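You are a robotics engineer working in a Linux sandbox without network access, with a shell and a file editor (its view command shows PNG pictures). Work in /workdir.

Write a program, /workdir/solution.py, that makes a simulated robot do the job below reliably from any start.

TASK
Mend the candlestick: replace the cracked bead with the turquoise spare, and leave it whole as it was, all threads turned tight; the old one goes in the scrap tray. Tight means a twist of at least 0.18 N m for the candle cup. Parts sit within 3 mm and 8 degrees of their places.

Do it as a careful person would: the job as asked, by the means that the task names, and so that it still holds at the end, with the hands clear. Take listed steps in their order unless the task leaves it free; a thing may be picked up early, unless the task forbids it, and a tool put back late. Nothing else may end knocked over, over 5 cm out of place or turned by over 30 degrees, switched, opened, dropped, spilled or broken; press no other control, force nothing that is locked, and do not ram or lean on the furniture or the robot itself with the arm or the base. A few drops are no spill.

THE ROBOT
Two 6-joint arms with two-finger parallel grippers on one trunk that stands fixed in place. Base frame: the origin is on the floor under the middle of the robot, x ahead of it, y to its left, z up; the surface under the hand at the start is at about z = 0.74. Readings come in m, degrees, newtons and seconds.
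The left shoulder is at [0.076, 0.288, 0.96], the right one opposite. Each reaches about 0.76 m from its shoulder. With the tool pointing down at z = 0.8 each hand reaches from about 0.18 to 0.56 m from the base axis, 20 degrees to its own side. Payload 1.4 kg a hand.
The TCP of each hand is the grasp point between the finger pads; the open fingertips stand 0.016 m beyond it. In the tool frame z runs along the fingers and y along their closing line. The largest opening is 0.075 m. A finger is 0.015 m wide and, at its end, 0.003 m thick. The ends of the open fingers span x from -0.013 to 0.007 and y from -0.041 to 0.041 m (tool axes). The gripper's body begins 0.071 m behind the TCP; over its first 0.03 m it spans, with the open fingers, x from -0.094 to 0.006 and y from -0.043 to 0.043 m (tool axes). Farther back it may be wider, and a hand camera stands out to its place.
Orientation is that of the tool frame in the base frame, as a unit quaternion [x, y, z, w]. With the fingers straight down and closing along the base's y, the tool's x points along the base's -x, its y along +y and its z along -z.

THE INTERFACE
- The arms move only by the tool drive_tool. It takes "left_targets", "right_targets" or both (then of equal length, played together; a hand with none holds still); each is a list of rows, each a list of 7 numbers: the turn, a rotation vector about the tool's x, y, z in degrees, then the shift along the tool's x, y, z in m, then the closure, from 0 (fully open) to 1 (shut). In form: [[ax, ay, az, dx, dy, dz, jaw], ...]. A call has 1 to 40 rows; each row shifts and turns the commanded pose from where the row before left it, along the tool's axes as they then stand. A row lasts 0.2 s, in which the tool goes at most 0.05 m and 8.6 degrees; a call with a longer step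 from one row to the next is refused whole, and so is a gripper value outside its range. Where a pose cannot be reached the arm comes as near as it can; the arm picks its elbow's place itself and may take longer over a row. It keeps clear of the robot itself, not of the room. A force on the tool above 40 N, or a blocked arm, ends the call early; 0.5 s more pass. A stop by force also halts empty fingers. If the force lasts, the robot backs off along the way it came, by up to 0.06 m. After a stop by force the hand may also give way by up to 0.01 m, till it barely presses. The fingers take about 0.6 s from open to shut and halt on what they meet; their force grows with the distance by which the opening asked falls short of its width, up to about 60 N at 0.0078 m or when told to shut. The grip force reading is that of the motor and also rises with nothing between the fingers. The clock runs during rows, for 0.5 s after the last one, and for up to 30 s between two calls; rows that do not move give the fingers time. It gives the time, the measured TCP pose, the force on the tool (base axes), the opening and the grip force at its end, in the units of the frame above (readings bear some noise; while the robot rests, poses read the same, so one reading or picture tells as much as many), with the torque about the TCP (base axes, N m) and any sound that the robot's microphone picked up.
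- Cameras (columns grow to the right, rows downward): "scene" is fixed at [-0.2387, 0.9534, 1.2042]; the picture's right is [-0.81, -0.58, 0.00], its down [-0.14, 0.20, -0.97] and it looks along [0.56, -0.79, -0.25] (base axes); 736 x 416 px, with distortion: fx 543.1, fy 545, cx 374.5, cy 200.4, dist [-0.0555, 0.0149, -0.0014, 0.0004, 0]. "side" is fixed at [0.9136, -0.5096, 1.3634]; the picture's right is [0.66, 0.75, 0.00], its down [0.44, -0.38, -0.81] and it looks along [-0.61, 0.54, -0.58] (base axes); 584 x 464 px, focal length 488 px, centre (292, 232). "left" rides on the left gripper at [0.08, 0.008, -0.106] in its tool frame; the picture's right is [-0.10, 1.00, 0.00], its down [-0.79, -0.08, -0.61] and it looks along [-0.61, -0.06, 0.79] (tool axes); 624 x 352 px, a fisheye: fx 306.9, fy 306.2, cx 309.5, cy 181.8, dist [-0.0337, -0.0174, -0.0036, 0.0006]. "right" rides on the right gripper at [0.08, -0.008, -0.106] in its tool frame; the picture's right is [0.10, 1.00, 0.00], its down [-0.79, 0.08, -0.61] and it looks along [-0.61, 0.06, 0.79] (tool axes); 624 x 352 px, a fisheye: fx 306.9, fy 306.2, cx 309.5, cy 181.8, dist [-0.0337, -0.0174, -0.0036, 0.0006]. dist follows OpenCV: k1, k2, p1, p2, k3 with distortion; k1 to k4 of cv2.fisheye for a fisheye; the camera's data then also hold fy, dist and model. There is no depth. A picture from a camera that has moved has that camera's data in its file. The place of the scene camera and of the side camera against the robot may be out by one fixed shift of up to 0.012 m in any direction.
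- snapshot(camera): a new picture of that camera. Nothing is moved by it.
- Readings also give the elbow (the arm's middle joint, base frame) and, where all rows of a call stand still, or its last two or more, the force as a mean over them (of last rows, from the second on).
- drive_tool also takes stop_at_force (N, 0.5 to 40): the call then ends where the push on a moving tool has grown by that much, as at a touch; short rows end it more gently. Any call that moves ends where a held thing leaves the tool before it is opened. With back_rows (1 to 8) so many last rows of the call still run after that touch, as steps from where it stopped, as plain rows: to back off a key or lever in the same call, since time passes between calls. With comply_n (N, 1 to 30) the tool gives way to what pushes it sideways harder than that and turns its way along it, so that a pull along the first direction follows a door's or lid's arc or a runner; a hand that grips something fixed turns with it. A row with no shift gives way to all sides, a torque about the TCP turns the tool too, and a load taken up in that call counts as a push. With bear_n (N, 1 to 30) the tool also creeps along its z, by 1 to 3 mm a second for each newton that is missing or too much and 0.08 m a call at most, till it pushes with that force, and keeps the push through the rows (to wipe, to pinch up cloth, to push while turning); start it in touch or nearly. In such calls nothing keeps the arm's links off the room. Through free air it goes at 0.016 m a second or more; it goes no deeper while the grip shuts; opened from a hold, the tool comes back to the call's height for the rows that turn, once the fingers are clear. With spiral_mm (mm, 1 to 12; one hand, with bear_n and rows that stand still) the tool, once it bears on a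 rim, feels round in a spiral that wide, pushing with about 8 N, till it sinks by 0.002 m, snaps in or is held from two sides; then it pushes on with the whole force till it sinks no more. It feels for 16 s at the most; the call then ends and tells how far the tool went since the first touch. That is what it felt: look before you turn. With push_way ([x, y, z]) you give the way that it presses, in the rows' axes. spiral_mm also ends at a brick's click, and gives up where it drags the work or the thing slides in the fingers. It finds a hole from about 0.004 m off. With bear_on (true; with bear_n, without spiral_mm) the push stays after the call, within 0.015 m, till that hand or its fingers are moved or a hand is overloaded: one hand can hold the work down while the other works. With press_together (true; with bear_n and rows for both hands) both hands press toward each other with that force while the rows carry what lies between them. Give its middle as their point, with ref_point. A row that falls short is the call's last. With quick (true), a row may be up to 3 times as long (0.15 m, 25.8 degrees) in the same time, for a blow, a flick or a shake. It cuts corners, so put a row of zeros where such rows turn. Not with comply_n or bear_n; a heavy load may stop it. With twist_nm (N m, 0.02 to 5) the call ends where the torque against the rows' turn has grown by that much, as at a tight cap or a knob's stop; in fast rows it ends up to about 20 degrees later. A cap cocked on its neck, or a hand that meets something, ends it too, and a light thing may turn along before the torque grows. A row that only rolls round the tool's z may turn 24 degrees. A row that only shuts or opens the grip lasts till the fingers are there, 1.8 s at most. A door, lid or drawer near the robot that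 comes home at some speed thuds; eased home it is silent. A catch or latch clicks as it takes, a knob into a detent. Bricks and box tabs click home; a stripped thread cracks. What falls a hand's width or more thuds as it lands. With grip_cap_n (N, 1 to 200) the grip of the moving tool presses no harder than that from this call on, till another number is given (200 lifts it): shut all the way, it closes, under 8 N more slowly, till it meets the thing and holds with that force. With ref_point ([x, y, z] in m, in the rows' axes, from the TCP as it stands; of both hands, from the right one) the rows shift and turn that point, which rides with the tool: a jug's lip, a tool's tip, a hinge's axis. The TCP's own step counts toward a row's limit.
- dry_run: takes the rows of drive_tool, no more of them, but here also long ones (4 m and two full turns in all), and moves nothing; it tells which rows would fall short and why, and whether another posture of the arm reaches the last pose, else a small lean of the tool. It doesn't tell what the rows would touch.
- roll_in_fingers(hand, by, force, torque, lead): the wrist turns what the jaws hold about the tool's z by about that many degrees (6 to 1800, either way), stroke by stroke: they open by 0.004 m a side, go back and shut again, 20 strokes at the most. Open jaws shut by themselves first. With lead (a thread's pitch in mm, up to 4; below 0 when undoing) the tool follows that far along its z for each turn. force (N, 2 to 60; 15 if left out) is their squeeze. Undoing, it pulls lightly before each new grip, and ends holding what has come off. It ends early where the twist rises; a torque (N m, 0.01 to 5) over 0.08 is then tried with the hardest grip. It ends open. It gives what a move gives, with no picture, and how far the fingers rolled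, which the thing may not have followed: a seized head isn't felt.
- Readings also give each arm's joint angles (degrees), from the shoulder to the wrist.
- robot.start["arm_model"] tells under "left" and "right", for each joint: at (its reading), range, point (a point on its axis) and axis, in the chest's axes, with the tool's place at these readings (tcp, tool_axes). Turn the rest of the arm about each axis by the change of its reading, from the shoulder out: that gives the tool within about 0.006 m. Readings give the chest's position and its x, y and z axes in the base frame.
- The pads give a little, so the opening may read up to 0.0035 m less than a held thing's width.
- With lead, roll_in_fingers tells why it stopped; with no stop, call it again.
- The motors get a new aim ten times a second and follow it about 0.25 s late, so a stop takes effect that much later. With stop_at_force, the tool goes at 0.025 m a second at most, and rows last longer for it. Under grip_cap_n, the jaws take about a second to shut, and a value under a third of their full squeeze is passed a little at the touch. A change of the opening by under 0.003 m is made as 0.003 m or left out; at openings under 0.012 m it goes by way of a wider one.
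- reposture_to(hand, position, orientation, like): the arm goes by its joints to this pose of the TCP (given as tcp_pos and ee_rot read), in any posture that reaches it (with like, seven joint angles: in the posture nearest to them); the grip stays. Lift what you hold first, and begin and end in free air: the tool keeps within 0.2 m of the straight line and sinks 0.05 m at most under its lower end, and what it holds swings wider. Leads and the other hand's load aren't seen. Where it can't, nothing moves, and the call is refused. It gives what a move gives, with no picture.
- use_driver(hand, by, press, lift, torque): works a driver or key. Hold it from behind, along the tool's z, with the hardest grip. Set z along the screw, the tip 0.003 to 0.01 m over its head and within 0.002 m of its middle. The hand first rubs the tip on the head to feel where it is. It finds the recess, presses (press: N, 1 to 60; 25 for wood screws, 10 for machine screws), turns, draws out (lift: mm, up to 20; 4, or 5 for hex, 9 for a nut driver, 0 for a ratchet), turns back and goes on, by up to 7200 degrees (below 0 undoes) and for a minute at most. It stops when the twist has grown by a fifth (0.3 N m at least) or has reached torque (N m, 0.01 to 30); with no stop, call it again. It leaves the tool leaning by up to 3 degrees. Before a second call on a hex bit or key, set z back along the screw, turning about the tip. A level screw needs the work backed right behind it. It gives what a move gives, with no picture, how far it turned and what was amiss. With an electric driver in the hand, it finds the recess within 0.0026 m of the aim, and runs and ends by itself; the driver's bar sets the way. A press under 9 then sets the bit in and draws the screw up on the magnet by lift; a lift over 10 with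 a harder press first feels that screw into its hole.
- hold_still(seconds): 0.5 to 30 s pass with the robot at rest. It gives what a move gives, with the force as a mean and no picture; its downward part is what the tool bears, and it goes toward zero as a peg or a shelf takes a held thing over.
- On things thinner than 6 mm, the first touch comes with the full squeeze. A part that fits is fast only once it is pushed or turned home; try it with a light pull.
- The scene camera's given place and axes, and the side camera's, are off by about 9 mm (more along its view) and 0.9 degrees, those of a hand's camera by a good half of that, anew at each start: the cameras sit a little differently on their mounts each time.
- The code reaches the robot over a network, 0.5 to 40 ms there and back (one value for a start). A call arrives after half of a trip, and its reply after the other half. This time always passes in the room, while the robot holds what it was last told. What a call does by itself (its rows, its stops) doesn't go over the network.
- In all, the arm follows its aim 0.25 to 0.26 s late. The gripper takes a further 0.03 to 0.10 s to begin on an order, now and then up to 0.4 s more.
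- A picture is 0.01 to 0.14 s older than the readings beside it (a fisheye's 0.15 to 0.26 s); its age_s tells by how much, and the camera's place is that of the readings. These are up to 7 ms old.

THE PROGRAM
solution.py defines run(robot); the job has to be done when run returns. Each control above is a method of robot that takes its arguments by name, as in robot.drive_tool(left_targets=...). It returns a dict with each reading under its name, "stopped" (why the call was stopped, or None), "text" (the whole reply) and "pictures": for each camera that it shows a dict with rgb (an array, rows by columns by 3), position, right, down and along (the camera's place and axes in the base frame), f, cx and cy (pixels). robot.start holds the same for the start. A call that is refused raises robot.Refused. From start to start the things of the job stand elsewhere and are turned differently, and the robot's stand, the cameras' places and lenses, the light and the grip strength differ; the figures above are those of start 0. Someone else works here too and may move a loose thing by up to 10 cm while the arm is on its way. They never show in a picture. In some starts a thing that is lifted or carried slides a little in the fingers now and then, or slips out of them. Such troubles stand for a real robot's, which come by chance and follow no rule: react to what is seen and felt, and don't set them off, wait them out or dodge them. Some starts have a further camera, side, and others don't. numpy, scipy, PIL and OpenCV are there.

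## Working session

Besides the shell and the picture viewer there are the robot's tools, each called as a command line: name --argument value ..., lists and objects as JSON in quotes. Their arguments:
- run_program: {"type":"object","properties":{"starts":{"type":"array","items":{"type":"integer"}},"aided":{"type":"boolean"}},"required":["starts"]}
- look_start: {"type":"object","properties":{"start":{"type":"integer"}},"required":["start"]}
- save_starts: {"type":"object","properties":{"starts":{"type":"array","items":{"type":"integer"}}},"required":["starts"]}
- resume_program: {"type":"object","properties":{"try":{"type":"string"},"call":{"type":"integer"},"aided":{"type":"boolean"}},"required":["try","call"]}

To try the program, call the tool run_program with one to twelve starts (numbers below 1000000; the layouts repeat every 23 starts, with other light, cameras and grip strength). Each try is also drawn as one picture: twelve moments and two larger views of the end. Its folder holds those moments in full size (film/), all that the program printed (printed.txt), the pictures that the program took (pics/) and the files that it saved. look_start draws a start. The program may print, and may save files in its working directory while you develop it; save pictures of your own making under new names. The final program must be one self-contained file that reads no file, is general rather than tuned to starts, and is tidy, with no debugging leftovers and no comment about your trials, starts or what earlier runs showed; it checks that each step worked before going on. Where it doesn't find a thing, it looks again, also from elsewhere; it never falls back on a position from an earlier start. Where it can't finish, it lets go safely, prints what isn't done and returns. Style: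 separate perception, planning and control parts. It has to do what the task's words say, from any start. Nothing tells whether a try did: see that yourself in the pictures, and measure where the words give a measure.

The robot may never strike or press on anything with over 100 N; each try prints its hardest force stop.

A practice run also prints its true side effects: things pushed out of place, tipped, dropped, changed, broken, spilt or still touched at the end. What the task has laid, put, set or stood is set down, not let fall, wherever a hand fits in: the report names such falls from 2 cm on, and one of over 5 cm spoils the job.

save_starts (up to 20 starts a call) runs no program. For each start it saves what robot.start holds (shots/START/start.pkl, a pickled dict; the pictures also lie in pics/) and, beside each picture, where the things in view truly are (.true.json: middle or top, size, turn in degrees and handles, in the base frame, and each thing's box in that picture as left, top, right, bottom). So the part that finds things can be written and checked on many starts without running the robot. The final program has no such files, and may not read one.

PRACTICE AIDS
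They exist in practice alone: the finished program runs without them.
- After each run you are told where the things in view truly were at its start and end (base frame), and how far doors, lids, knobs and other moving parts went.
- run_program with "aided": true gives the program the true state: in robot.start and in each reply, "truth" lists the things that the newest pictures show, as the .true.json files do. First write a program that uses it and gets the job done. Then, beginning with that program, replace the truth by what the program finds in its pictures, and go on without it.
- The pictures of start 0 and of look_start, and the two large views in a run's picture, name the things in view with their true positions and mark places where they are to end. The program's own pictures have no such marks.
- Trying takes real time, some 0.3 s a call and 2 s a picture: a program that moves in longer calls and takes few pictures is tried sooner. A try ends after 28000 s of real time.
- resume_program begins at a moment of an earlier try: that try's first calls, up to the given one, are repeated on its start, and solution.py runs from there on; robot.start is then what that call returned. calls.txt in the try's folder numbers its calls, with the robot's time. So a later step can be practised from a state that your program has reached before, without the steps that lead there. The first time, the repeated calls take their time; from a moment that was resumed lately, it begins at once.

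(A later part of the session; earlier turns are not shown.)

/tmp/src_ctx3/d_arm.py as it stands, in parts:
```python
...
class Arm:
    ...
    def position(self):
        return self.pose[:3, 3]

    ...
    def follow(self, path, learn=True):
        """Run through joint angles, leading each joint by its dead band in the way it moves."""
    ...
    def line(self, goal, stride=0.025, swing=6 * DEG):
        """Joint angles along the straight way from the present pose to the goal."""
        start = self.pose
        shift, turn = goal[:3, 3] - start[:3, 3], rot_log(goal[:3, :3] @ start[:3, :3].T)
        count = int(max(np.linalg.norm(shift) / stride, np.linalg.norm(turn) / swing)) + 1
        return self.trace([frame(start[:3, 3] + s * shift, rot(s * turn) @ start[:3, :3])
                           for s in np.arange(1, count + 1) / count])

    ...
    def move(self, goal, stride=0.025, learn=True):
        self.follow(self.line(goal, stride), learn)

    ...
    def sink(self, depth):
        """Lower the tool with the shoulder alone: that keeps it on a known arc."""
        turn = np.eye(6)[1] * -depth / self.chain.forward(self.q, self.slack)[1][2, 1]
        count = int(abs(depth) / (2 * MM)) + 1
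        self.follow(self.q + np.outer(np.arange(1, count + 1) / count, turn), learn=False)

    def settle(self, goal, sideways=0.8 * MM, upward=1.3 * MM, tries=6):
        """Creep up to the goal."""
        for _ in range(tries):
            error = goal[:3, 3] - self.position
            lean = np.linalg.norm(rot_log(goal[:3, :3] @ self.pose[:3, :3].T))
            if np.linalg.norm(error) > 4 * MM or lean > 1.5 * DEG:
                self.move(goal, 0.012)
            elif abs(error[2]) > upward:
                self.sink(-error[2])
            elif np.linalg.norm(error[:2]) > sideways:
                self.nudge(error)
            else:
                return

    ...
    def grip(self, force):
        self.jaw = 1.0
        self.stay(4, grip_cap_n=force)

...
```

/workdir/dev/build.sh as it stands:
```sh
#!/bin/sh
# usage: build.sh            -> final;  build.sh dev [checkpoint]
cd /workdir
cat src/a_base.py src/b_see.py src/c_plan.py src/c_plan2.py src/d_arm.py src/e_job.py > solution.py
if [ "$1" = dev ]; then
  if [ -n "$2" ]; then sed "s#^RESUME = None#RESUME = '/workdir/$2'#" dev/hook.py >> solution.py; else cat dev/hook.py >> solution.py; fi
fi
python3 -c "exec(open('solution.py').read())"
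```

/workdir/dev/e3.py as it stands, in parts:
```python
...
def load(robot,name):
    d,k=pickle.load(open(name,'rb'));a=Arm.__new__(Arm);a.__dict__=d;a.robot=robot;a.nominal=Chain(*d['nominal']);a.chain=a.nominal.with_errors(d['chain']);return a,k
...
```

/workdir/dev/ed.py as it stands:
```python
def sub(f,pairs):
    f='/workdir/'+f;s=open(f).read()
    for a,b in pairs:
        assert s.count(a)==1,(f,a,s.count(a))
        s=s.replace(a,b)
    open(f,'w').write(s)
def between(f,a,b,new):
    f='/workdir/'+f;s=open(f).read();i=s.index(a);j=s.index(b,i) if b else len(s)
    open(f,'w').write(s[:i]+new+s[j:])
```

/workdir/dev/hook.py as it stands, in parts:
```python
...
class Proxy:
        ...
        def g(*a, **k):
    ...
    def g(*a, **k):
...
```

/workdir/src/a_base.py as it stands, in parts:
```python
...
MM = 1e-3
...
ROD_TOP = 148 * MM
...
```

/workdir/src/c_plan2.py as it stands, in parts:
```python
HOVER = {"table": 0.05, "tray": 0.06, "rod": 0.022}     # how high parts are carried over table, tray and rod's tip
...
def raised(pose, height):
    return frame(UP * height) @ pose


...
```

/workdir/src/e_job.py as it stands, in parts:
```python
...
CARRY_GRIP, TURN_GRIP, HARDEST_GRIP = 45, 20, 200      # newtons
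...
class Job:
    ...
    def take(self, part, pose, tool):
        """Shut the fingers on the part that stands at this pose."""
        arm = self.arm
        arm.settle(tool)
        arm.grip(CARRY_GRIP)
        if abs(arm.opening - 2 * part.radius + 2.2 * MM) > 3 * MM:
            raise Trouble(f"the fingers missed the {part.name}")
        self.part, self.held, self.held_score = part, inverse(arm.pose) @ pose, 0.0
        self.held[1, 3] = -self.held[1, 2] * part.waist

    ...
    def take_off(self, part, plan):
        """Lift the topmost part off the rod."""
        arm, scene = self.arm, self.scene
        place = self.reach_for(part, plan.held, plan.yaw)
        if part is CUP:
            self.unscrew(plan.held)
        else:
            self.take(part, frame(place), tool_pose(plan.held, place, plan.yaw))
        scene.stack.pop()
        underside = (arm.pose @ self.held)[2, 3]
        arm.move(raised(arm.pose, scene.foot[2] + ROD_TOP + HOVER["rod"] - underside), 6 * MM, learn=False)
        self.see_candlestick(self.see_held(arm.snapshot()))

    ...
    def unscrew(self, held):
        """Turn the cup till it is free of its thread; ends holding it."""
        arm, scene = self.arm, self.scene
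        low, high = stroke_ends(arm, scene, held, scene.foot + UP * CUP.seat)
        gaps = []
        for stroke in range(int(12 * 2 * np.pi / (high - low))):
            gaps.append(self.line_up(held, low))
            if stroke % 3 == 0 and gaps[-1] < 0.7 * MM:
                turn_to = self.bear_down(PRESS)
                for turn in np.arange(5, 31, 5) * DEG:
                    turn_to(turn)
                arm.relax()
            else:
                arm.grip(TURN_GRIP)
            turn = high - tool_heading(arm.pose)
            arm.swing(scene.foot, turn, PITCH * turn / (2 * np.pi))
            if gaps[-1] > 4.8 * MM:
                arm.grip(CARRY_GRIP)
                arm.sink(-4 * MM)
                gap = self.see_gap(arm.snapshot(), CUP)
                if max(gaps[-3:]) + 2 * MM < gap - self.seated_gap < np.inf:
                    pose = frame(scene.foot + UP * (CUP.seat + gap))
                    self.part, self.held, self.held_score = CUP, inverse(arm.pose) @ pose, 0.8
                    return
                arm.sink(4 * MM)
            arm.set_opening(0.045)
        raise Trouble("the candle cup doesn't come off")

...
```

```bash
cd /workdir && cat src/c_plan.py; cat dev/hook.py; ls runs | tail -8; cat src/a_base.py | sed -n 1,142p
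```

```text
# ======================================================================================
# Planning
# ======================================================================================

JOINTS = [0, 1, 3, 4, 5, 6]     # the entries of a joint reading that really move
POINTING_DOWN = np.diag([-1.0, 1.0, -1.0])


def attitude(yaw, tilt):
    """Tool axes with the fingers closing level, pointing down and by tilt toward the heading yaw."""
    return rot(UP * yaw) @ rot([0, -tilt, 0]) @ POINTING_DOWN


def tool_heading(pose):
    return np.arctan2(-pose[0, 1], pose[1, 1])


class Chain:
    """An arm's kinematics, with the errors by which the real tool differs from the readings."""

    # Spread of: joint zeros, skew of each axis, sag per N m of load, and play of each joint.
    SPREAD = np.r_[[3 * DEG] * 6, [1 * DEG] * 3, [0.35 * DEG] * 15,
                   [0.15 * DEG] * 3, [1.5 * DEG] * 3, [0.04 * DEG] * 6]
    USUAL = np.r_[np.zeros(30), DEG * np.array([0.11, 0.02, 0.02, 0.04, 0.08, 0.04])]

    def __init__(self, model, chest, errors=None):
        self.model, self.chest = model, chest
        self.axes = unit(np.array(model["axis"], float)[JOINTS]) @ chest[:3, :3].T
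        self.points = apply(chest, np.array(model["point"])[JOINTS])
        self.zero = np.radians(model["at"])[JOINTS]
        self.limits = np.radians(model["range"])[JOINTS].T
        self.home = chest @ frame(model["tcp"], Rotation.from_matrix(np.array(model["tool_axes"]).T).as_matrix())
        self.errors = np.zeros(len(self.SPREAD)) if errors is None else errors
        self.skews = [turn_about(p, v) for p, v in zip(self.points, self.errors[6:24].reshape(6, 3))]
        self.base = self.points[0]

    def with_errors(self, errors):
        return Chain(self.model, self.chest, errors)

    def shifted(self, shift):
        return Chain(self.model, frame(shift) @ self.chest, self.errors)

    def links(self, q):
        """The tool's pose, and each joint's axis and place."""
        pose, axes, points = np.eye(4), [], []
        for angle, skew, axis, point in zip(q - self.zero, self.skews, self.axes, self.points):
            pose = pose @ skew
            axes.append(pose[:3, :3] @ axis)
            points.append(apply(pose, point))
            pose = pose @ turn_about(point, axis * angle)
        return pose @ self.home, np.array(axes), np.array(points)

    def forward(self, q, slack=0.0):
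        """The tool's pose and Jacobian; slack (-1 to 1) is the side to which each joint last pushed."""
        q = q + self.errors[:6] - self.errors[30:] * slack
        pose, axes, points = self.links(q)
        if self.errors[24:30].any():
            middles = np.vstack([(points[1:4] + points[2:5]) / 2, points[5], apply(pose, np.array([-0.04, 0, -0.09]))])
            weights = 9.81 * np.array([1.4, 1.0, 0.45, 0.4, 0.6]) * (np.arange(5) >= np.arange(6)[:, None] - 1)
            levers = weights @ middles - weights.sum(1)[:, None] * points
            pose, axes, points = self.links(q + self.errors[24:30] * np.sum(axes * np.cross(UP, levers), 1))
        return pose, np.vstack([np.cross(axes, pose[:3, 3] - points).T, axes.T])

    def solve(self, goal, seed, slack=0.0, margin=0.0):
        """Joint angles near the seed that put the tool at the goal, or None."""
        q = seed
        for _ in range(25):
            pose, jacobian = self.forward(q, slack)
            error = np.r_[goal[:3, 3] - pose[:3, 3], rot_log(goal[:3, :3] @ pose[:3, :3].T)]
            if np.abs(error).max() < 2e-6:
                return q if self.room(q) >= margin else None
            step = np.linalg.solve(jacobian.T @ jacobian + 1e-6 * np.eye(6), jacobian.T @ error)
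            q = q + step * min(1.0, 0.5 / np.abs(step).max())
            q[2] = max(q[2], 16 * DEG)
        return None

    def room(self, q):
        """The angle left to the nearest joint limit, or to a nearly straight elbow."""
        return min(np.min(q - self.limits[0]), np.min(self.limits[1] - q), q[2] - 26 * DEG)

    def bearing(self, place):
        return np.arctan2(place[1] - self.base[1], place[0] - self.base[0])

    def posture(self, goal, margin=3 * DEG):
        """Joint angles for a tool pose, in the arm's usual posture, or None."""
        bearing = self.bearing(goal[:3, 3])
        side = rot(-UP * bearing) @ goal[:3, 1]
        seed = np.radians([0, 20, 95, 50, 90, 0])
        seed[0] = bearing * np.sign(self.axes[0, 2])
        seed[5] = np.arctan2(side[0], side[1]) * np.sign(self.axes[0, 2])
        return self.solve(goal, seed, margin=margin)


def calibrate(chain, mount, sightings, foot):
    """The arm's errors and the candlestick's place from (q, slack, fit in camera axes); and each misfit."""
    spread = np.r_[Chain.SPREAD, 0.05, 0.05, 0.015]
    usual = np.r_[Chain.USUAL, foot[:2], TABLE_Z]
    floor = np.diag(np.array([0.5 * MM] * 3 + [0.15 * DEG] * 2) ** 2)
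    whiteners = [np.linalg.cholesky(np.linalg.inv(np.linalg.inv(fit.information + np.eye(5)) + floor)).T
                 for _, _, fit in sightings]

    def residuals(x):
        trial = chain.with_errors(x[:-3])
        return np.concatenate([w @ pose_offset(trial.forward(q, slack)[0] @ mount @ fit.pose, frame(x[-3:]), fit.pivot)
                               for w, (q, slack, fit) in zip(whiteners, sightings)])

    x = np.r_[chain.errors, foot]
    for round_ in range(4):
        r = residuals(x)
        if round_ < 2:
            jacobian = np.stack([residuals(x + d) - r for d in np.diag(spread) * 1e-3], 1) / 1e-3
        weights = np.repeat(1 / (1 + (round_ > 0) * np.mean(r.reshape(-1, 5) ** 2, axis=1) / 4), 5)
        x = x - spread * np.linalg.solve(jacobian.T @ (jacobian * weights[:, None]) + np.eye(len(x)),
                                         jacobian.T @ (weights * r) + (x - usual) / spread)
    return chain.with_errors(x[:-3]), x[-3:], np.sqrt(np.mean(residuals(x).reshape(-1, 5) ** 2, axis=1))



# ---------------- dev only ----------------
import pickle, time, traceback, functools
np.set_printoptions(precision=1, suppress=True, linewidth=200)
RESUME = None
TR = []; LOG = []; N = [0]; TAG = []; NOTES = []
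def note(*a):
    NOTES.append(f"[{N[0]}] " + "  " * len(TAG) + " ".join(str(x) for x in a))
class Proxy:
    def __init__(s, r): s.r = r; s.start = r.start; s.Refused = r.Refused
    def __getattr__(s, n):
        f = getattr(s.r, n)
        def g(*a, **k):
            N[0] += 1
            o = f(*a, **k)
            if o.get('stopped') or 'out of reach' in o['text']: note('!!', o.get('stopped'), o['text'][:400].replace('\n', ' / '))
            for kk in o:
                if 'sound' in kk and o[kk]: note('SOUND', kk, o[kk])
            if 'sound' in o['text'].lower() or 'heard' in o['text'].lower(): note('TEXT', [l for l in o['text'].split('\n') if 'sound' in l.lower() or 'heard' in l.lower()])
            if o.get('truth'):
                s.truth = o['truth']
                if TAG and TAG[-1] in ('force_down', 'unscrew') and n == 'drive_tool':
                    T = {t['name']: t for t in o['truth']}; sd = JOB[0].arm.side
                    g = lambda k: [v for kk, v in T.get(k, {}).items() if kk == 'yaw']
                    TR.append((N[0], TAG[-1], g('candle cup'), g('candlestick foot'), o[sd + '_wrist_torque'], o[sd + '_contact_force'], o[sd + '_grip_width'], o[sd + '_joint angles'][-1])); s.ex = o['truth']
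            return o
        return g
def wrap(cls, name, show=None, ret=None):
    f = getattr(cls, name) if cls else globals()[name]
    @functools.wraps(f)
    def g(*a, **k):
        if show: note(name, show(*a, **k))
        TAG.append(name)
        try: r = f(*a, **k)
        except Exception as e:
            TAG.pop(); note(name, 'RAISED', type(e).__name__, e) if not getattr(e, 'told', 0) else 0; e.told = 1; raise
        TAG.pop()
        if ret: note(name, '->', ret(r, *a, **k))
        return r
    setattr(cls, name, g) if cls else globals().__setitem__(name, g)
mm = lambda v: np.round(np.asarray(v) * 1e3, 1)
_snap = Arm.snapshot
def snap(s):
    p = _snap(s)
    LOG.append(dict(n=N[0], side=s.side, tag='/'.join(TAG[-3:]), pose=p.pose, tool=s.pose, mount=s.mount, opening=s.opening, q=s.q, slack=s.slack, foot=JOB[0].scene.foot, part=getattr(JOB[0].part, 'name', None), held=JOB[0].held, stack=[x.name for x in JOB[0].scene.stack]))
    return p
Arm.snapshot = snap
PARTS = {p.name: p for p in STEM + [CRACKED, SPARE, RONDELLE, PAN, CUP]}
class Pk(pickle.Pickler):
    def persistent_id(s, o):
        if isinstance(o, Part): return o.name
        if isinstance(o, Proxy): return 'robot'
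def dump(job, name):
    def d(o):
        if isinstance(o, (Job, Arm, Scene, Chain, Picture)):
            return ('obj', type(o).__name__, {k: d(v) for k, v in o.__dict__.items() if k not in ('robot', 'survey', 'arm', 'colours', 'linear', 'maps')})
        if isinstance(o, Part): return ('part', o.name)
        if isinstance(o, list): return [d(x) for x in o]
        if isinstance(o, dict): return ('dict', [(d(k), d(v)) for k, v in o.items()])
        return o
    pickle.dump((d(job), job.arms.index(job.arm), N[0]), open(name, 'wb'))
def undump(robot, name):
    def u(o):
        if isinstance(o, list): return [u(x) for x in o]
        if isinstance(o, tuple) and o[0] == 'part': return PARTS[o[1]]
        if isinstance(o, tuple) and o[0] == 'dict': return {u(k): u(v) for k, v in o[1]}
        if isinstance(o, tuple) and o[0] == 'obj':
            x = object.__new__(globals()[o[1]]); x.__dict__.update({k: u(v) for k, v in o[2].items()})
            if o[1] in ('Job', 'Arm'): x.robot = robot
            return x
        return o
    j, k, N[0] = pickle.load(open(name, 'rb')); j = u(j); j.arm = j.arms[k]; return j
def stepper(name):
    f = getattr(Job, name)
    def g(s, *a):
        if not TAG: dump(s, f'ck{N[0]}.pkl')
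        note('=====', name, *[getattr(x, 'name', x) for x in a], 'cpu', round(time.process_time()))
        TAG.append(name)
        try: return f(s, *a)
        finally: TAG.pop()
    setattr(Job, name, g)
for n in ('transfer', 'tighten', 'recover'): stepper(n)
JOB = [None]
wrap(None, 'fit_mount', ret=lambda r, *a: (round(r[1], 2), mm(r[0][:3, 3] - a[1][:3, 3])))
wrap(None, 'calibrate', ret=lambda r, *a: (mm(r[1]), round(a[2][-1][2].score, 2), r[2]))
wrap(None, 'plan_transfer', ret=lambda r, *a: (r.arm.side, 'tilt', round(angle_between(r.held[:3, 2], -UP) / DEG), 'yaw', round(r.yaw / DEG), r.site, mm(r.place)))
wrap(None, 'stroke_ends', ret=lambda r, a, s, h, p: (np.array(r) - a.chain.bearing(p)) / DEG)
wrap(Job, 'calibrate_arm', lambda s: s.arm.side, lambda r, s: np.degrees(s.arm.chain.errors[:9]))
wrap(Job, 'map_table', ret=lambda r, s: ('tray', s.scene.tray is not None and mm(s.scene.tray[:3, 3]), {p.name: mm(v) for p, v in s.scene.loose.items()}))
wrap(Job, 'search', lambda s, p, n: p.name, lambda r, s, p, n: mm(s.scene.loose[p]))
for n in ('search_tray', 'search_candlestick', 'take_off', 'pick_up', 'unscrew', 'start_thread', 'put_on', 'inspect', 'give_up'): wrap(Job, n, lambda *a: '')
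wrap(Job, 'set_down', lambda s, p, y, site: (mm(p), round((y - s.arm.chain.bearing(p)) / DEG), site), lambda r, s, p, y, site: [mm(v - p) for v in s.scene.loose.values()][-1])
wrap(Job, 'take', ret=lambda r, s, p, pose, tool: (mm(s.arm.opening), mm(s.arm.position - tool[:3, 3])))
wrap(Job, 'let_go', lambda s: (mm((s.arm.pose @ s.held)[:3, 3] - s.scene.foot), s.arm.force) if s.part else '')
wrap(Job, 'miss', ret=lambda r, s, g: (mm(r), mm(s.held[:3, 3]), np.degrees((s.arm.pose @ s.held)[:2, 2])))
wrap(Job, 'see_gap', ret=lambda r, s, *a: (mm(r), mm(s.scene.foot[:2])))
def _fd(r, s, span, press, g):
    k = getattr(g, 'k', 0); g.k = len(g.readings)
    return (r, press, 'fric', round(np.median(g.readings[:25]), 3), 'peak', round(g.peak, 3), ' '.join(f'{x*100:.0f}' for x in g.readings[k:]))
wrap(Job, 'force_down', ret=_fd)
wrap(Job, 'thread', ret=lambda r, *a: r)
wrap(None, 'fit_held', ret=lambda r, p, part, g, t: (round(r.score, 2), mm(t[:3, :3].T @ (apply(r.pose, r.pivot) - apply(g, r.pivot))), round(angle_between(r.pose[:3, 2], g[:3, 2]) / DEG)))
for n in ('see_held', 'see_candlestick', 'view', 'line_up', 'measure_mount', 'travel'): wrap(Job, n)
def run(robot):
    robot = Proxy(robot)
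    if RESUME:
        job = undump(robot, RESUME); job.survey = lambda: None; job.tight = False
    else: job = Job(robot)
    JOB[0] = job
    try:
        job.mend(); print('DONE')
    except (Trouble, robot.Refused) as t:
        print('NOT FINISHED', t); note(traceback.format_exc()[-1500:])
        try: job.give_up()
        except Exception: note(traceback.format_exc()[-1500:])
    except Exception:
        print(traceback.format_exc()[-700:]); note(traceback.format_exc())
    if TR: open('tr.txt', 'w').write('\n'.join(map(str, TR)) + '\n' + str(robot.ex))
    print('calls', N[0], 'pics', len(LOG), 'cpu', round(time.process_time()))
    open('notes.txt', 'w').write('\n'.join(NOTES).replace('array', '').replace('np.float64', '') + '\n'); pickle.dump(LOG, open('log.pkl', 'wb'))
025_start100
026_start100
027_start100
028_start100
029_start115
029_start116
029_start117
029_start118
"""Mend the candlestick: swap its cracked bead for the turquoise spare.

The file has four parts: the shapes of the things, perception (contour fits in the
pictures), planning (arm model, calibration, clearance) and control (arm moves and the job).
Lengths are in metres and angles in radians unless a name or comment says otherwise.
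"""
import itertools
from collections import Counter, namedtuple

import cv2
import numpy as np
from scipy.spatial.transform import Rotation

MM = 1e-3
DEG = np.pi / 180
UP = np.array([0.0, 0.0, 1.0])
TABLE_Z = 0.74          # rough height of the table; calibration refines it
MAX_OPENING = 0.075


class Trouble(Exception):
    """A step could not be done."""


def rot(vector):
    return cv2.Rodrigues(np.asarray(vector, float))[0]


def rot_log(matrix):
    return Rotation.from_matrix(matrix).as_rotvec()


def frame(position, rotation=np.eye(3)):
    pose = np.eye(4)
    pose[:3, :3], pose[:3, 3] = rotation, position
    return pose


def inverse(pose):
    return frame(-pose[:3, :3].T @ pose[:3, 3], pose[:3, :3].T)


def apply(pose, points):
    return points @ pose[:3, :3].T + pose[:3, 3]


def turn_about(point, vector):
    rotation = rot(vector)
    return frame(point - rotation @ point, rotation)


def unit(vectors):
    return vectors / (np.linalg.norm(vectors, axis=-1, keepdims=True) + 1e-12)


def ramp(value, zero, one):
    return np.clip((value - zero) / (one - zero), 0, 1)


def heading(angle):
    return np.array([np.cos(angle), np.sin(angle), 0.0])


def flat_distance(a, b):
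    return np.linalg.norm((np.asarray(a) - b)[..., :2], axis=-1)


def angle_between(a, b):
    return np.arccos(np.clip(unit(a) @ unit(b), -1, 1))


def upright(axis):
    """The least rotation that takes z to this axis."""
    return rot(unit(np.cross(UP, axis)) * angle_between(UP, axis))


# ======================================================================================
# Shapes
# ======================================================================================

RING = np.linspace(0, 2 * np.pi, 72, endpoint=False)


def rings(profile):
    """Points of the surface that a profile of (radius, height) pairs sweeps round z."""
    r, z = np.asarray(profile, float).T
    return np.stack([np.outer(r, np.cos(RING)), np.outer(r, np.sin(RING)),
                     np.outer(z, np.ones_like(RING))], -1).reshape(-1, 3)


def barrel(widest, ends, height):
    """The profile of a bead with these diameters at its middle and at its flat ends."""
    s = np.sin(np.linspace(-1, 1, 13)) / np.sin(1)
    return np.c_[np.sqrt(widest ** 2 - (widest ** 2 - ends ** 2) * s ** 2), (s + 1) * height] / 2


class Part:
    """A convex turned part. Its frame lies in the middle of its underside; sizes come in mm."""

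    def __init__(self, name, profile, colour, seat, hole=None, waist=None):
        profile = np.array(profile, float) * MM
        self.name, self.colour = name, colour
        self.seat = seat * MM                       # height of its underside in the candlestick
        self.radius, self.height = profile.max(0)
        self.waist = self.height / 2 if waist is None else waist * MM   # where the fingers take it
        self.surface = rings(profile)
        self.hole = None if hole is None else rings([np.array(hole) * MM])


FOOT = Part("foot", [(49, 0), (50, 1), (50, 20), (48, 22)], "dark", 0)
COLLAR = Part("collar", [(22, 0), (20, 5), (12, 12)], "brass", 22)
SPACER = Part("brass spacer", barrel(28, 25.3, 12), "brass", 34)
GLOBE = Part("lapis globe", barrel(44, 23.8, 37), "blue", 46)
CRACKED = Part("cracked bead", barrel(36.4, 19, 30.2), "teal", 83, (4.7, 30.2))
SPARE = Part("turquoise spare", barrel(36.4, 19, 30.2), "teal", 83, (4.7, 30.2))
RONDELLE = Part("rondelle", barrel(29.4, 24.2, 14.3), "pale", 113, (4.3, 14))
PAN = Part("drip pan", [(12, 0), (27.4, 2.5), (28.6, 12.4)], "brass", 127, (4.6, 12.1), 7.5)
CUP = Part("candle cup", [(11.6, 0), (14.2, 2.9), (14.8, 17), (14.8, 30), (14, 33.8)], "brass", 139, (11.5, 33.4), 20)
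STEM = [FOOT, COLLAR, SPACER, GLOBE]
BROKEN = STEM + [CRACKED, RONDELLE, PAN, CUP]
MENDED = STEM + [SPARE, RONDELLE, PAN, CUP]
ROD_TOP = 148 * MM
TRAY_SIZE = np.array([0.12, 0.10, 0.03])
TRAY_FLOOR = 4 * MM     # height of the floors of the tray and of the spares dish


def with_rod(stack):
    """The stacked parts and the piece of the rod that stands out of them."""
    top = stack[-1].seat + stack[-1].height
    if top > ROD_TOP:
        return stack
    length = (ROD_TOP - top) / MM
    return stack + [Part("rod", [(3, 0), (3, length - 1), (2, length)], "brass", top / MM)]


# Outline of one finger as its camera sees it, from the outer heel over the tip to the inner
# heel (tool axes; y counts from the pad).
FINGER = MM * np.array([[7.7, 22.7, -50.6], [7.5, 7.5, -13.6], [7.4, 2.7, 14.1], [6.7, 0, 14.0],
                        [-3.8, 0, 13.9], [-16.5, 0, 0.6], [-38.5, 0, -33.2]])
FINGER_HEEL = MM * np.array([[8, 27, -57], [8, 29, -68], [8, -1, -68], [-60, -1, -68]])
FINGER_REACH = 16 * MM
```

```bash
cd /workdir && grep -n "" runs/029_start116/notes.txt | tail -45 | cut -c1-220; ls runs/029_start116
```

```text
150:[367]           fit_held -> ((0.6), ([ 0.5, -0. , -0.7]), 0)
151:[367]       miss -> (([ 0.1,  0.3, -1.1]), ([ 4.6,  0.4, 22.2]), ([-0.2,  0.2]))
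152:[369]           fit_held -> ((0.56), ([ 1.1, -0.1, -1.2]), 0)
153:[369]       miss -> (([-0.3, -0.5,  2.8]), ([ 4.6,  0.4, 22.5]), ([0.7, 0.5]))
154:[369]     thread -> True
155:[369]     start_thread 
156:[369]       stroke_ends -> [-55.  55.]
157:[370]     let_go (([ -0.9,   0.2, 145.5]), ([-3.7, -2.5, -1.6]))
158:[372]   put_on RAISED Trouble the right arm can't reach [ 0.5 -0.1  0.9]
159:[372] ===== recover candle cup cpu 24
160:[374] ===== recover candle cup cpu 24
161:[376] ===== recover candle cup cpu 24
162:[378] Traceback (most recent call last):
163:  File "solution.py", line 1854, in run
164:    job.mend(); print('DONE')
165:    ~~~~~~~~^^
166:  File "solution.py", line 1162, in mend
167:    self.recover(doubtful)
168:    ~~~~~~~~~~~~^^^^^^^^^^
169:  File "solution.py", line 1822, in g
170:    try: return f(s, *a)
171:                ~^^^^^^^
172:  File "solution.py", line 1697, in recover
173:    self.get_clear()
174:    ~~~~~~~~~~~~~~^^
175:  File "solution.py", line 1692, in get_clear
176:    self.withdraw()
177:    ~~~~~~~~~~~~~^^
178:  File "solution.py", line 1682, in withdraw
179:    arm.move(raised(arm.pose, height), 0.012, learn=False)
180:    ~~~~~~~~^^^^^^^^^^^^^^^^^^^^^^^^^^^^^^^^^^^^^^^^^^^^^^
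181:  File "solution.py", line 1044, in move
182:    self.follow(self.line(goal, stride), learn)
183:                ~~~~~~~~~^^^^^^^^^^^^^^
184:  File "solution.py", line 1029, in line
185:    return self.trace([frame(start[:3, 3] + s * shift, rot(s * turn) @ start[:3, :3])
186:           ~~~~~~~~~~^^^^^^^^^^^^^^^^^^^^^^^^^^^^^^^^^^^^^^^^^^^^^^^^^^^^^^^^^^^^^^^^
187:                       for s in np.arange(1, count + 1) / count])
188:                       ^^^^^^^^^^^^^^^^^^^^^^^^^^^^^^^^^^^^^^^^^^
189:  File "solution.py", line 1037, in trace
190:    raise Trouble(f"the {self.side} arm can't reach {np.round(pose[:3, 3], 3)}")
191:<run_path>.Trouble: the right arm can't reach [ 0.5 -0.1  0.9]
192:
193:[378] give_up 
194:[380]   travel RAISED Trouble there is no clear way for the right arm
calls.txt
ck207.pkl
ck225.pkl
ck246.pkl
ck264.pkl
ck292.pkl
ck322.pkl
ck350.pkl
ck372.pkl
ck374.pkl
ck376.pkl
ck38.pkl
film
film.png
log.pkl
notes.txt
pics
printed.txt
solution.py
tr.txt
```

```bash
cd /workdir && grep -n -A60 "unscrew" runs/029_start118/notes.txt | head -90 | cut -c1-160; cat dev/t2.py
```

```text
16:[44]     unscrew 
17-[44]       stroke_ends -> [-75.  75.]
18-[46]         see_gap -> ((1.1), ([399.6, -94.9]))
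19-[60]         see_gap -> ((1.4), ([399.9, -95.5]))
20-[66]         see_gap -> ((1.8), ([400.1, -95.8]))
21-[74]         see_gap -> ((2.3), ([400. , -95.6]))
22-[79]         see_gap -> ((2.7), ([400. , -95.7]))
23-[85]         see_gap -> ((3.1), ([400.1, -96.2]))
24-[90]         see_gap -> ((3.7), ([399.8, -95.8]))
25-[96]         see_gap -> ((4.0), ([399.4, -95.5]))
26-[102]         see_gap -> ((4.4), ([399.8, -96.4]))
27-[109]         see_gap -> ((4.9), ([398.8, -98.9]))
28-[115]         see_gap -> ((5.3), ([398.6, -98.5]))
29-[122]         see_gap -> ((5.7), ([398.5, -98.2]))
30-[129]         see_gap -> ((6.0), ([398.7, -99. ]))
31-[136]       see_gap -> ((5.9), ([397.5, -96.1]))
32-[140]         see_gap -> ((6.4), ([398.7, -98.9]))
33-[147]       see_gap -> ((6.7), ([398.3, -98. ]))
34-[151]         see_gap -> ((6.9), ([399. , -99.4]))
35-[159]       see_gap -> ((7.8), ([398. , -97.9]))
36-[163]         see_gap -> ((7.3), ([ 399.4, -100.3]))
37-[170]       see_gap -> ((7.1), ([398., -98.]))
38-[174]         see_gap -> ((7.2), ([ 399.4, -100. ]))
39-[181]       see_gap -> ((8.1), ([397.7, -97.1]))
40-[185]         see_gap -> ((7.3), ([ 399.4, -100.1]))
41-[192]       see_gap -> ((6.4), ([397.8, -97.6]))
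42-[196]         see_gap -> ((7.3), ([ 398.7, -100. ]))
43-[203]       see_gap -> ((6.5), ([397.4, -97.3]))
44-[207]         see_gap -> ((7.1), ([ 399.8, -101.2]))
45-[213]       see_gap -> ((6.5), ([398.6, -99. ]))
46-[217]         see_gap -> ((7.5), ([398.3, -98.1]))
47-[225]       see_gap -> ((7.1), ([397.6, -97.1]))
48-[229]         see_gap -> ((7.2), ([399.1, -99.7]))
49-[236]       see_gap -> ((7.2), ([398.4, -98.5]))
50-[240]         see_gap -> ((7.6), ([398.5, -98.2]))
51-[248]       see_gap -> ((7.7), ([397.8, -97.8]))
52-[252]         see_gap -> ((7.2), ([399.1, -99.6]))
53-[260]       see_gap -> ((6.9), ([398.5, -98.3]))
54-[264]         see_gap -> ((7.4), ([ 399.4, -100. ]))
55-[271]       see_gap -> ((6.5), ([397.6, -97.4]))
56-[275]         see_gap -> ((7.2), ([399.2, -99.8]))
57-[281]       see_gap -> ((7.6), ([398.1, -97.9]))
58-[285]         see_gap -> ((7.4), ([398.9, -99.2]))
59-[290]       see_gap -> ((7.7), ([398.1, -97.4]))
60-[294]         see_gap -> ((7.4), ([399.3, -98.4]))
61-[299]       see_gap -> ((7.8), ([398. , -97.7]))
62:[301]     unscrew RAISED Trouble the candle cup doesn't come off
63-[301] ===== recover candle cup cpu 16
64-[307]   see_gap -> ((6.6), ([397.6, -97.7]))
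65-[307] ===== transfer candle cup table cpu 16
66-[307]   plan_transfer -> ('right', 'tilt', 14, 'yaw', 31, 'table', ([265. , -10. , 754.3]))
67-[307]   plan_transfer -> ('right', 'tilt', 14, 'yaw', 31, 'table', ([265. , -10. , 754.3]))
68-[307]   take_off 
69:[313]     unscrew 
70-[313]       stroke_ends -> [-75.  75.]
71-[315]         see_gap -> ((7.2), ([399.1, -99.3]))
72-[323]       see_gap -> ((6.8), ([398. , -98.1]))
73-[327]         see_gap -> ((7.3), ([398.3, -98.1]))
74-[335]       see_gap -> ((7.5), ([398.2, -97.6]))
75-[339]         see_gap -> ((7.3), ([399.1, -97.9]))
76-[347]       see_gap -> ((8.5), ([397.9, -97.5]))
77-[351]         see_gap -> ((7.1), ([399.2, -99.9]))
78-[357]       see_gap -> ((6.8), ([397.6, -98.8]))
79-[361]         see_gap -> ((7.3), ([399.2, -99.2]))
80-[369]       see_gap -> ((7.8), ([398. , -97.2]))
81-[373]         see_gap -> ((7.2), ([399.4, -99.6]))
82-[381]       see_gap -> ((7.7), ([398.1, -97.6]))
83-[385]         see_gap -> ((7.2), ([399.4, -99.9]))
84-[393]       see_gap -> ((6.7), ([398.4, -97.9]))
85-[397]         see_gap -> ((7.4), ([398.8, -98.9]))
86-[403]       see_gap -> ((7.8), ([398.2, -97.5]))
87-[407]         see_gap -> ((7.3), ([399.2, -99.6]))
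88-[415]       see_gap -> ((9.9), ([397.7, -97.5]))
89-[417]       fit_held -> ((0.6), ([-0.6, -0.3,  1.3]), 0)
90-[417]   set_down (([265. , -10. , 754.3]), 0, 'table')
91-[419]       fit_held -> ((1.0), ([-1. ,  0.1,  1.3]), 0)
92-[422]     let_go (([-133.6,   85.6,   -2.3]), ([-2.6, -3.3,  4.6]))
93-[426]   set_down -> [-1.5 -1.6 -2.3]
94-[426] ===== transfer drip pan table cpu 20
95-[426]   plan_transfer -> ('right', 'tilt', 14, 'yaw', 31, 'table', ([235. , -85. , 754.3]))
96-[426]   plan_transfer -> ('right', 'tilt', 14, 'yaw', 31, 'table', ([235. , -85. , 754.3]))
97-[426]   take_off 
98-[436]     take -> ((54.0), ([0.6, 0.3, 1.2]))
99-[438]       fit_held -> ((0.96), ([0.2, 0. , 0.2]), 0)
100-[438]   set_down (([235. , -85. , 754.3]), 15, 'table')
101-[440]       fit_held -> ((0.84), ([ 0.,  0., -0.]), 0)
102-[443]     let_go (([-163.4,   14.3,   -3.3]), ([-1. , -2.1,  6.2]))
103-[447]   set_down -> [-0.2  0.  -3.6]
104-[447] ===== transfer rondelle table cpu 21
105-[447]   plan_transfer -> ('right', 'tilt', 14, 'yaw', 31, 'table', ([ 310. , -190. ,  754.3]))
from dev.show import *
from dev.lay import L
import time,types
S=src();globals().update({k:v for k,v in S.items() if k[0]!='_'});np.set_printoptions(precision=2,suppress=True,linewidth=200)
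for s in (map(int,sys.argv[1:]) if sys.argv[1:] else range(23)):
    t0=time.time()
    d=pickle.load(open(f'shots/{s}/start.pkl','rb'));T=L[s];r=types.SimpleNamespace(start=d)
    arms=[Arm(r,h) for h in('left','right')];sc=Scene();sc.foot=np.r_[T['candlestick foot']['centre'][:2],.74]
    arms.sort(key=lambda a:flat_distance(a.chain.base,sc.foot));o=[arms[0].side]
    def go(a,pose,part=None,held=None):
        try: a.q=plan_route(a,sc,pose,hand_balls(.05,part,held))[-1]
        except Trouble:
            b=hand_balls(.05,part,held)
            print(a.side,a.position,pose[:3,3],np.degrees(a.q),np.degrees(a.chain.posture(pose,0)),'\n',clearance(a.pose,b,sc.obstacles())*1e3,'\n',clearance(pose,b,sc.obstacles())*1e3);raise
    try:
        for a in arms:
            n=0
            for k,(sw,t,b,h) in enumerate(CALIBRATION_VIEWS):
                a.calibrated=k>3
                p=plan_view(a,sc,sc.foot+UP*.065,sw*DEG,t*DEG,b,h)
                if p is not None: go(a,p);n+=1
            o.append(n)
        tr=T.get('scrap tray',dict(centre=[.55,.05],yaw=-90));sc.tray=frame([*tr['centre'][:2],.74],rot(UP*tr['yaw']*DEG));sc.loose[SPARE]=np.r_[T['turquoise spare']['centre'][:2],.744]
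        sc.bare=np.minimum(.1,CELLS[...,0]-max(.16,sc.foot[0]-.27))
        for n,g in(('spares dish',.02),('candlestick leaflet',0)):
            if n in T:
                t=T[n];v=np.abs((CELLS-t['centre'])@rot(UP*t['yaw']*DEG))[...,:2]-np.array(t['size'][:2])/2
                sc.bare=np.minimum(sc.bare,np.linalg.norm(np.maximum(v,0),axis=-1))
        for part,site in((CUP,'table'),(PAN,'table'),(RONDELLE,'table'),(CRACKED,'tray'),(SPARE,'rod'),(RONDELLE,'rod'),(PAN,'rod'),(CUP,'rod')):
            for k in range(4):
                on=part in sc.stack;srcp=sc.foot+UP*part.seat if on else sc.loose[part]
                p=plan_transfer(arms,sc,part,srcp,site);a=p.arm
                tilt=angle_between(p.held[:3,2],-UP)/DEG
                go(a,raised(tool_pose(p.held,srcp,p.yaw),max(ROD_TOP-part.seat,part.height)+.012 if on else HOVER["table"]))
                if part is CUP and on: o.append(str(((np.array(stroke_ends(a,sc,p.held,srcp))-a.chain.bearing(srcp))/DEG).round()))
                if on: sc.stack.pop();a.q=a.trace([tool_pose(p.held,sc.foot+UP*(ROD_TOP+HOVER["rod"]),p.yaw)])[-1]
                else: del sc.loose[part]
                y=approach(a,sc,part,p.held,p.place,p.site)
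                go(a,tool_pose(p.held,sc.foot+UP*(ROD_TOP+HOVER["rod"]),y) if p.site=='rod' else raised(tool_pose(p.held,p.place,y),HOVER[p.site]),part,p.held)
                if p.site=='rod': sc.stack.append(part)
                else: sc.loose[part]=p.place
                sw=[round((v-a.chain.bearing(w))/DEG) for v,w in((p.yaw,srcp),(y,p.place))]
                o.append(f"{part.name.split()[-1][:3]}:{a.side[0]}{tilt:.0f}"+(f"{sw}" if any(sw) else '')+(f"{p.place[:2]}" if p.site=='table' else ''))
                if p.site==site: break
    except Trouble as e: o.append('!!'+str(e))
    print(s,*o,f'{time.time()-t0:.0f}s')
```

```bash
cd /workdir && python3 - <<'E'
import pickle,numpy as np
np.set_printoptions(precision=1,suppress=True,linewidth=200)
L=pickle.load(open('runs/029_start118/log.pkl','rb'))
for l in L:
    if 120<l['n']<420: print(l['n'],l['tag'][-22:],l['tool'][:3,3]*1e3,round(l['opening']*1e3,1),np.round(np.degrees(l['q']),1))
E
grep -E "^\((15[2-9]|16[0-9]|17[0-2]|41[0-6])," runs/029_start118/tr.txt | cut -c1-170
```

```text
122 ke_off/unscrew/line_up [398.1 -99.  922.5] 45.4 [ 29.8  28.7  82.3  60.  103.3  71.6]
129 ke_off/unscrew/line_up [398.4 -97.7 923.3] 45.4 [ 29.7  29.   81.6  60.4 102.7  71.3]
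136 nsfer/take_off/unscrew [397.4 -96.6 923.4] 27.4 [ 31.4  28.   83.2  59.2  77.2 -76.4]
140 ke_off/unscrew/line_up [396.6 -95.6 921.6] 45.4 [ 30.5  28.1  83.4  58.8 103.7  72. ]
147 nsfer/take_off/unscrew [398.5 -99.4 923.6] 27.2 [ 30.5  27.8  83.3  59.2  76.1 -77.1]
151 ke_off/unscrew/line_up [396.3 -96.  921.3] 45.1 [ 31.2  27.7  84.1  58.2 104.9  72.1]
159 nsfer/take_off/unscrew [398.  -98.9 923.3] 27.2 [ 30.3  27.4  83.9  58.7  75.5 -77. ]
163 ke_off/unscrew/line_up [396.1 -95.8 921.3] 45.1 [ 31.6  27.5  84.3  58.1 105.7  72.7]
170 nsfer/take_off/unscrew [398.  -97.9 926. ] 27.4 [ 30.2  27.7  82.9  59.6  75.1 -77. ]
174 ke_off/unscrew/line_up [397.9 -97.2 924.8] 45.4 [ 31.4  27.4  83.8  58.5 105.9  72.6]
181 nsfer/take_off/unscrew [398.3 -98.1 927. ] 27.2 [ 30.   27.6  82.9  59.7  75.1 -77.2]
185 ke_off/unscrew/line_up [396.9 -96.3 924.3] 45.1 [ 31.6  27.3  84.   58.4 106.   72.8]
192 nsfer/take_off/unscrew [397.8 -97.9 924. ] 27.2 [ 30.2  27.5  83.7  58.8  75.3 -77.2]
196 ke_off/unscrew/line_up [395.5 -95.3 923.3] 45.1 [ 31.7  27.3  84.2  58.4 105.7  72.8]
203 nsfer/take_off/unscrew [398.2 -98.9 924.4] 27.4 [ 30.   27.7  83.4  59.2  75.4 -77.3]
207 ke_off/unscrew/line_up [395.9 -96.3 922.1] 45.4 [ 31.6  27.6  84.   58.6 105.8  73. ]
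213 nsfer/take_off/unscrew [398.7 -98.5 924.4] 27.2 [ 30.8  28.2  82.6  59.9  76.4 -77.3]
217 ke_off/unscrew/line_up [399.9 -99.9 921.2] 45.1 [ 30.1  27.8  83.9  58.1 104.5  71.8]
225 nsfer/take_off/unscrew [398.7 -98.4 923.8] 27.2 [ 31.   29.8  80.4  62.   77.  -76.8]
229 ke_off/unscrew/line_up [396.  -95.6 921.6] 45.1 [ 30.4  26.7  85.5  56.7 102.9  71.7]
236 nsfer/take_off/unscrew [398.7 -99.1 924.7] 27.4 [ 30.7  27.8  83.1  59.4  76.5 -77.2]
240 ke_off/unscrew/line_up [399.  -99.1 921.8] 45.4 [ 30.2  28.1  83.4  58.8 104.4  71.9]
248 nsfer/take_off/unscrew [398.3 -99.1 924.4] 27.2 [ 31.   28.7  81.8  60.7  77.2 -76.9]
252 ke_off/unscrew/line_up [395.6 -97.9 920.7] 45.1 [ 30.3  27.   85.3  57.3 103.3  71.8]
260 nsfer/take_off/unscrew [399.1 -99.1 923.3] 27.2 [ 30.7  28.6  82.2  60.2  76.7 -77.2]
264 ke_off/unscrew/line_up [397.9 -96.7 921.1] 45.1 [ 30.7  27.7  84.2  57.9 104.2  72. ]
271 nsfer/take_off/unscrew [398.4 -98.6 924.7] 27.4 [ 29.7  28.4  82.2  60.5  74.5 -77.6]
275 ke_off/unscrew/line_up [394.7 -96.6 922.9] 45.4 [ 31.7  26.   86.3  56.6 105.9  72.9]
281 nsfer/take_off/unscrew [398.5 -98.4 925.8] 27.4 [ 31.   28.   82.6  59.9  77.1 -76.8]
285 ke_off/unscrew/line_up [398.1 -99.  923.9] 45.4 [ 30.   28.   83.1  59.2 103.9  71.8]
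290 nsfer/take_off/unscrew [398.4 -98.1 925.4] 27.2 [ 31.1  27.9  82.8  59.7  77.1 -76.8]
294 ke_off/unscrew/line_up [399.  -97.4 922.4] 45.1 [ 30.3  28.3  82.9  59.1 104.2  71.9]
299 nsfer/take_off/unscrew [398.5 -98.2 923.1] 27.4 [ 31.1  28.4  82.6  59.8  77.2 -76.9]
307 recover/view [ 362.3 -119.2  995.2] 75.0 [30.4 17.8 81.3 63.  90.6 -1.9]
310 transfer/take_off [399.6 -96.2 967.6] 45.9 [30.9 25.4 77.3 57.1 90.6 -1.8]
312 transfer/take_off [398.5 -97.8 918. ] 45.9 [30.6 25.6 88.4 45.7 90.5 -1.8]
315 ke_off/unscrew/line_up [397.4 -97.6 913.6] 45.9 [ 30.4  28.5  84.6  57.6 104.2  72.6]
323 nsfer/take_off/unscrew [ 398.4 -100.   921.9] 27.4 [ 31.   27.9  83.6  58.9  77.6 -76.3]
327 ke_off/unscrew/line_up [397.8 -97.9 919.5] 45.4 [ 30.1  28.8  82.9  59.4 103.6  72.2]
335 nsfer/take_off/unscrew [398.9 -99.3 924. ] 27.2 [ 31.2  28.2  82.7  59.6  77.8 -76. ]
339 ke_off/unscrew/line_up [396.6 -96.1 922.2] 45.1 [ 30.3  28.2  83.2  59.2 103.2  72.4]
347 nsfer/take_off/unscrew [398.2 -98.3 927.1] 27.4 [ 31.1  28.6  81.4  61.   77.1 -76.3]
351 ke_off/unscrew/line_up [396.  -97.9 923.6] 45.4 [ 30.5  27.3  84.1  58.6 103.7  72.4]
357 nsfer/take_off/unscrew [ 398.  -100.3  923.1] 27.2 [ 30.3  28.   83.   59.7  75.7 -77. ]
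361 ke_off/unscrew/line_up [394.8 -96.9 921.4] 45.1 [ 31.3  26.9  85.2  57.6 105.2  73. ]
369 nsfer/take_off/unscrew [398.7 -99.4 924.9] 27.2 [ 30.1  27.5  83.5  59.   75.7 -76.8]
373 ke_off/unscrew/line_up [396.1 -94.7 921.7] 45.1 [ 31.6  28.   83.5  58.9 105.4  73.1]
381 nsfer/take_off/unscrew [398.4 -98.1 924.9] 27.4 [ 30.9  28.   82.8  59.5  76.7 -76.4]
385 ke_off/unscrew/line_up [396.8 -96.8 922.5] 45.4 [ 30.8  28.   83.4  59.  104.4  72.5]
393 nsfer/take_off/unscrew [398.5 -98.3 924. ] 27.2 [ 31.1  28.2  82.7  59.7  77.1 -76.4]
397 ke_off/unscrew/line_up [398.1 -97.6 921.5] 45.1 [ 30.1  28.   83.6  58.6 103.8  72.3]
403 nsfer/take_off/unscrew [398.9 -99.2 925.1] 27.2 [ 30.9  28.5  82.1  60.3  77.2 -76.4]
407 ke_off/unscrew/line_up [397.2 -95.2 922. ] 45.1 [ 30.7  28.   83.4  58.7 103.7  72.6]
415 nsfer/take_off/unscrew [398.2 -98.3 923.4] 27.4 [ 31.   27.5  83.7  58.7  76.8 -76.4]
417 transfer/take_off [397.5 -98.4 942.5] 27.4 [ 30.8  27.4  79.7  63.2  76.8 -76.4]
419 transfer/set_down [260.6 -13.  823. ] 27.4 [ 55.4  24.  113.6  22.2  91.3  -1. ]
(155, 'unscrew', [30.0], [104.0], [0.0, -0.04, -0.02], [0.1, -0.8, 0.5], 0.0274, 71.6)
(156, 'unscrew', [-180.0], [104.0], [-0.03, 0.02, -0.02], [0.4, 0.9, 0.3], 0.0274, -77.0)
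(157, 'unscrew', [-180.0], [104.0], [0.03, 0.03, 0.01], [0.7, -0.6, -0.5], 0.0272, -77.0)
(158, 'unscrew', [-180.0], [104.0], [-0.06, 0.03, -0.02], [5.4, 2.2, 0.8], 0.0272, -77.0)
(160, 'unscrew', [-180.0], [104.0], [-0.05, -0.02, 0.03], [-2.4, -1.3, -0.8], 0.0272, -77.0)
(161, 'unscrew', [-180.0], [104.0], [0.0, -0.03, -0.04], [-1.8, -0.4, -1.1], 0.0451, -77.0)
(166, 'unscrew', [-180.0], [104.0], [0.03, -0.04, -0.02], [-1.9, -0.8, -0.4], 0.0277, 71.7)
(167, 'unscrew', [-30.0], [104.0], [0.0, 0.04, -0.05], [-3.7, -0.7, -0.2], 0.0277, -77.1)
(168, 'unscrew', [-30.0], [104.0], [0.05, 0.02, -0.06], [-0.8, 1.2, 0.0], 0.0274, -77.1)
(169, 'unscrew', [-30.0], [104.0], [-0.02, 0.02, 0.0], [3.4, 1.6, -0.4], 0.0274, -77.0)
(171, 'unscrew', [-30.0], [104.0], [-0.07, 0.05, 0.0], [-0.1, 0.5, 1.5], 0.0274, -77.0)
(172, 'unscrew', [-30.0], [104.0], [-0.06, 0.03, -0.04], [-0.6, 0.5, 1.1], 0.0454, -77.0)
(411, 'unscrew', [91.0], [104.0], [0.01, 0.02, 0.01], [0.5, 0.9, 0.2], 0.0277, 72.2)
(412, 'unscrew', [-120.0], [104.0], [0.0, 0.05, 0.01], [0.5, -0.3, 0.0], 0.0277, -76.4)
(413, 'unscrew', [-119.0], [104.0], [0.02, 0.05, 0.01], [0.7, -0.7, 0.7], 0.0274, -76.4)
(414, 'unscrew', [-119.0], [104.0], [0.02, 0.01, -0.01], [-0.6, -0.3, -1.0], 0.0274, -76.4)
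```

```bash
cd /workdir/dev && cat > /tmp/e1.py <<'E'
import sys; sys.path.insert(0,'/workdir/dev')
from ed import *
sub('src/d_arm.py',[('''    def settle(self, goal,''','''    def bring_to(self, height):
        """Bring the tool to a height close by with the shoulder, asking for more as long as that sticks."""
        way, extra = np.sign(height - self.position[2]), 0.0
        for _ in range(3):
            if way * (height - self.position[2]) > 1 * MM:
                self.sink(self.position[2] - height - extra)
                extra += height - self.position[2]

    def rise(self, height, stride=0.012):
        """Raise the tool straight up or, at the end of the arm's reach, with the shoulder alone."""
        try:
            path = self.line(raised(self.pose, height), stride)
        except Trouble:
            return self.sink(-height)
        self.follow(path, learn=False)

    def settle(self, goal,''')])
sub('src/e_job.py',[('''                arm.grip(CARRY_GRIP)
                arm.sink(-4 * MM)
''','''                arm.grip(CARRY_GRIP)
                height = arm.position[2]
                arm.bring_to(height + 5 * MM)
'''),('''                arm.sink(4 * MM)
''','''                arm.bring_to(height)
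'''),
('''        arm.move(raised(arm.pose, scene.foot[2] + ROD_TOP + HOVER["rod"] - underside), 6 * MM, learn=False)
''','''        arm.rise(scene.foot[2] + ROD_TOP + HOVER["rod"] - underside, 6 * MM)
'''),
('''            arm.move(raised(arm.pose, height), 0.012, learn=False)
''','''            arm.rise(height)
''')])
E
python3 /tmp/e1.py; cd ..; sh dev/build.sh dev; python3 - <<'E'
import sys; sys.path.insert(0,'/workdir')
from dev.lay import L
for s in range(23):
    T=L[s]; g=lambda n: [round(x,2) for x in T[n]['centre'][:2]] if n in T else None
    print(s,g('candlestick foot'),g('turquoise spare'),g('scrap tray'))
E
```

```text
0 [0.41, 0.05] [0.43, -0.26] [0.41, 0.23]
1 [0.5, -0.13] [0.42, -0.31] [0.35, 0.11]
2 [0.31, -0.11] [0.39, -0.25] [0.34, 0.21]
3 [0.43, -0.1] [0.43, -0.26] [0.4, 0.2]
4 [0.47, -0.21] [0.37, -0.41] [0.28, -0.02]
5 [0.48, -0.12] [0.43, -0.31] [0.43, 0.13]
6 [0.46, -0.04] [0.56, -0.21] [0.43, 0.24]
7 [0.46, -0.05] [0.44, -0.26] [0.5, 0.15]
8 [0.36, -0.18] [0.4, -0.31] [0.34, 0.11]
9 [0.45, -0.08] [0.49, -0.26] [0.47, 0.23]
10 [0.47, -0.11] [0.38, -0.26] [0.39, 0.23]
11 [0.35, -0.15] [0.35, -0.36] [0.33, 0.07]
12 [0.39, -0.24] [0.49, -0.41] [0.4, 0.04]
13 [0.39, 0.05] [0.54, 0.04] [0.22, 0.26]
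14 [0.49, -0.2] [0.45, -0.41] [0.39, 0.09]
15 [0.51, -0.27] [0.57, -0.41] None
16 [0.4, 0.02] [0.36, -0.25] [0.37, 0.24]
17 [0.48, -0.11] [0.53, -0.26] [0.48, 0.17]
18 [0.33, -0.09] [0.45, -0.26] [0.37, 0.15]
19 [0.52, -0.16] [0.48, -0.36] [0.51, 0.1]
20 [0.47, -0.16] [0.54, -0.36] [0.6, 0.13]
21 [0.4, -0.19] [0.42, -0.36] [0.35, 0.11]
22 [0.32, -0.07] [0.37, -0.21] [0.38, 0.27]
```

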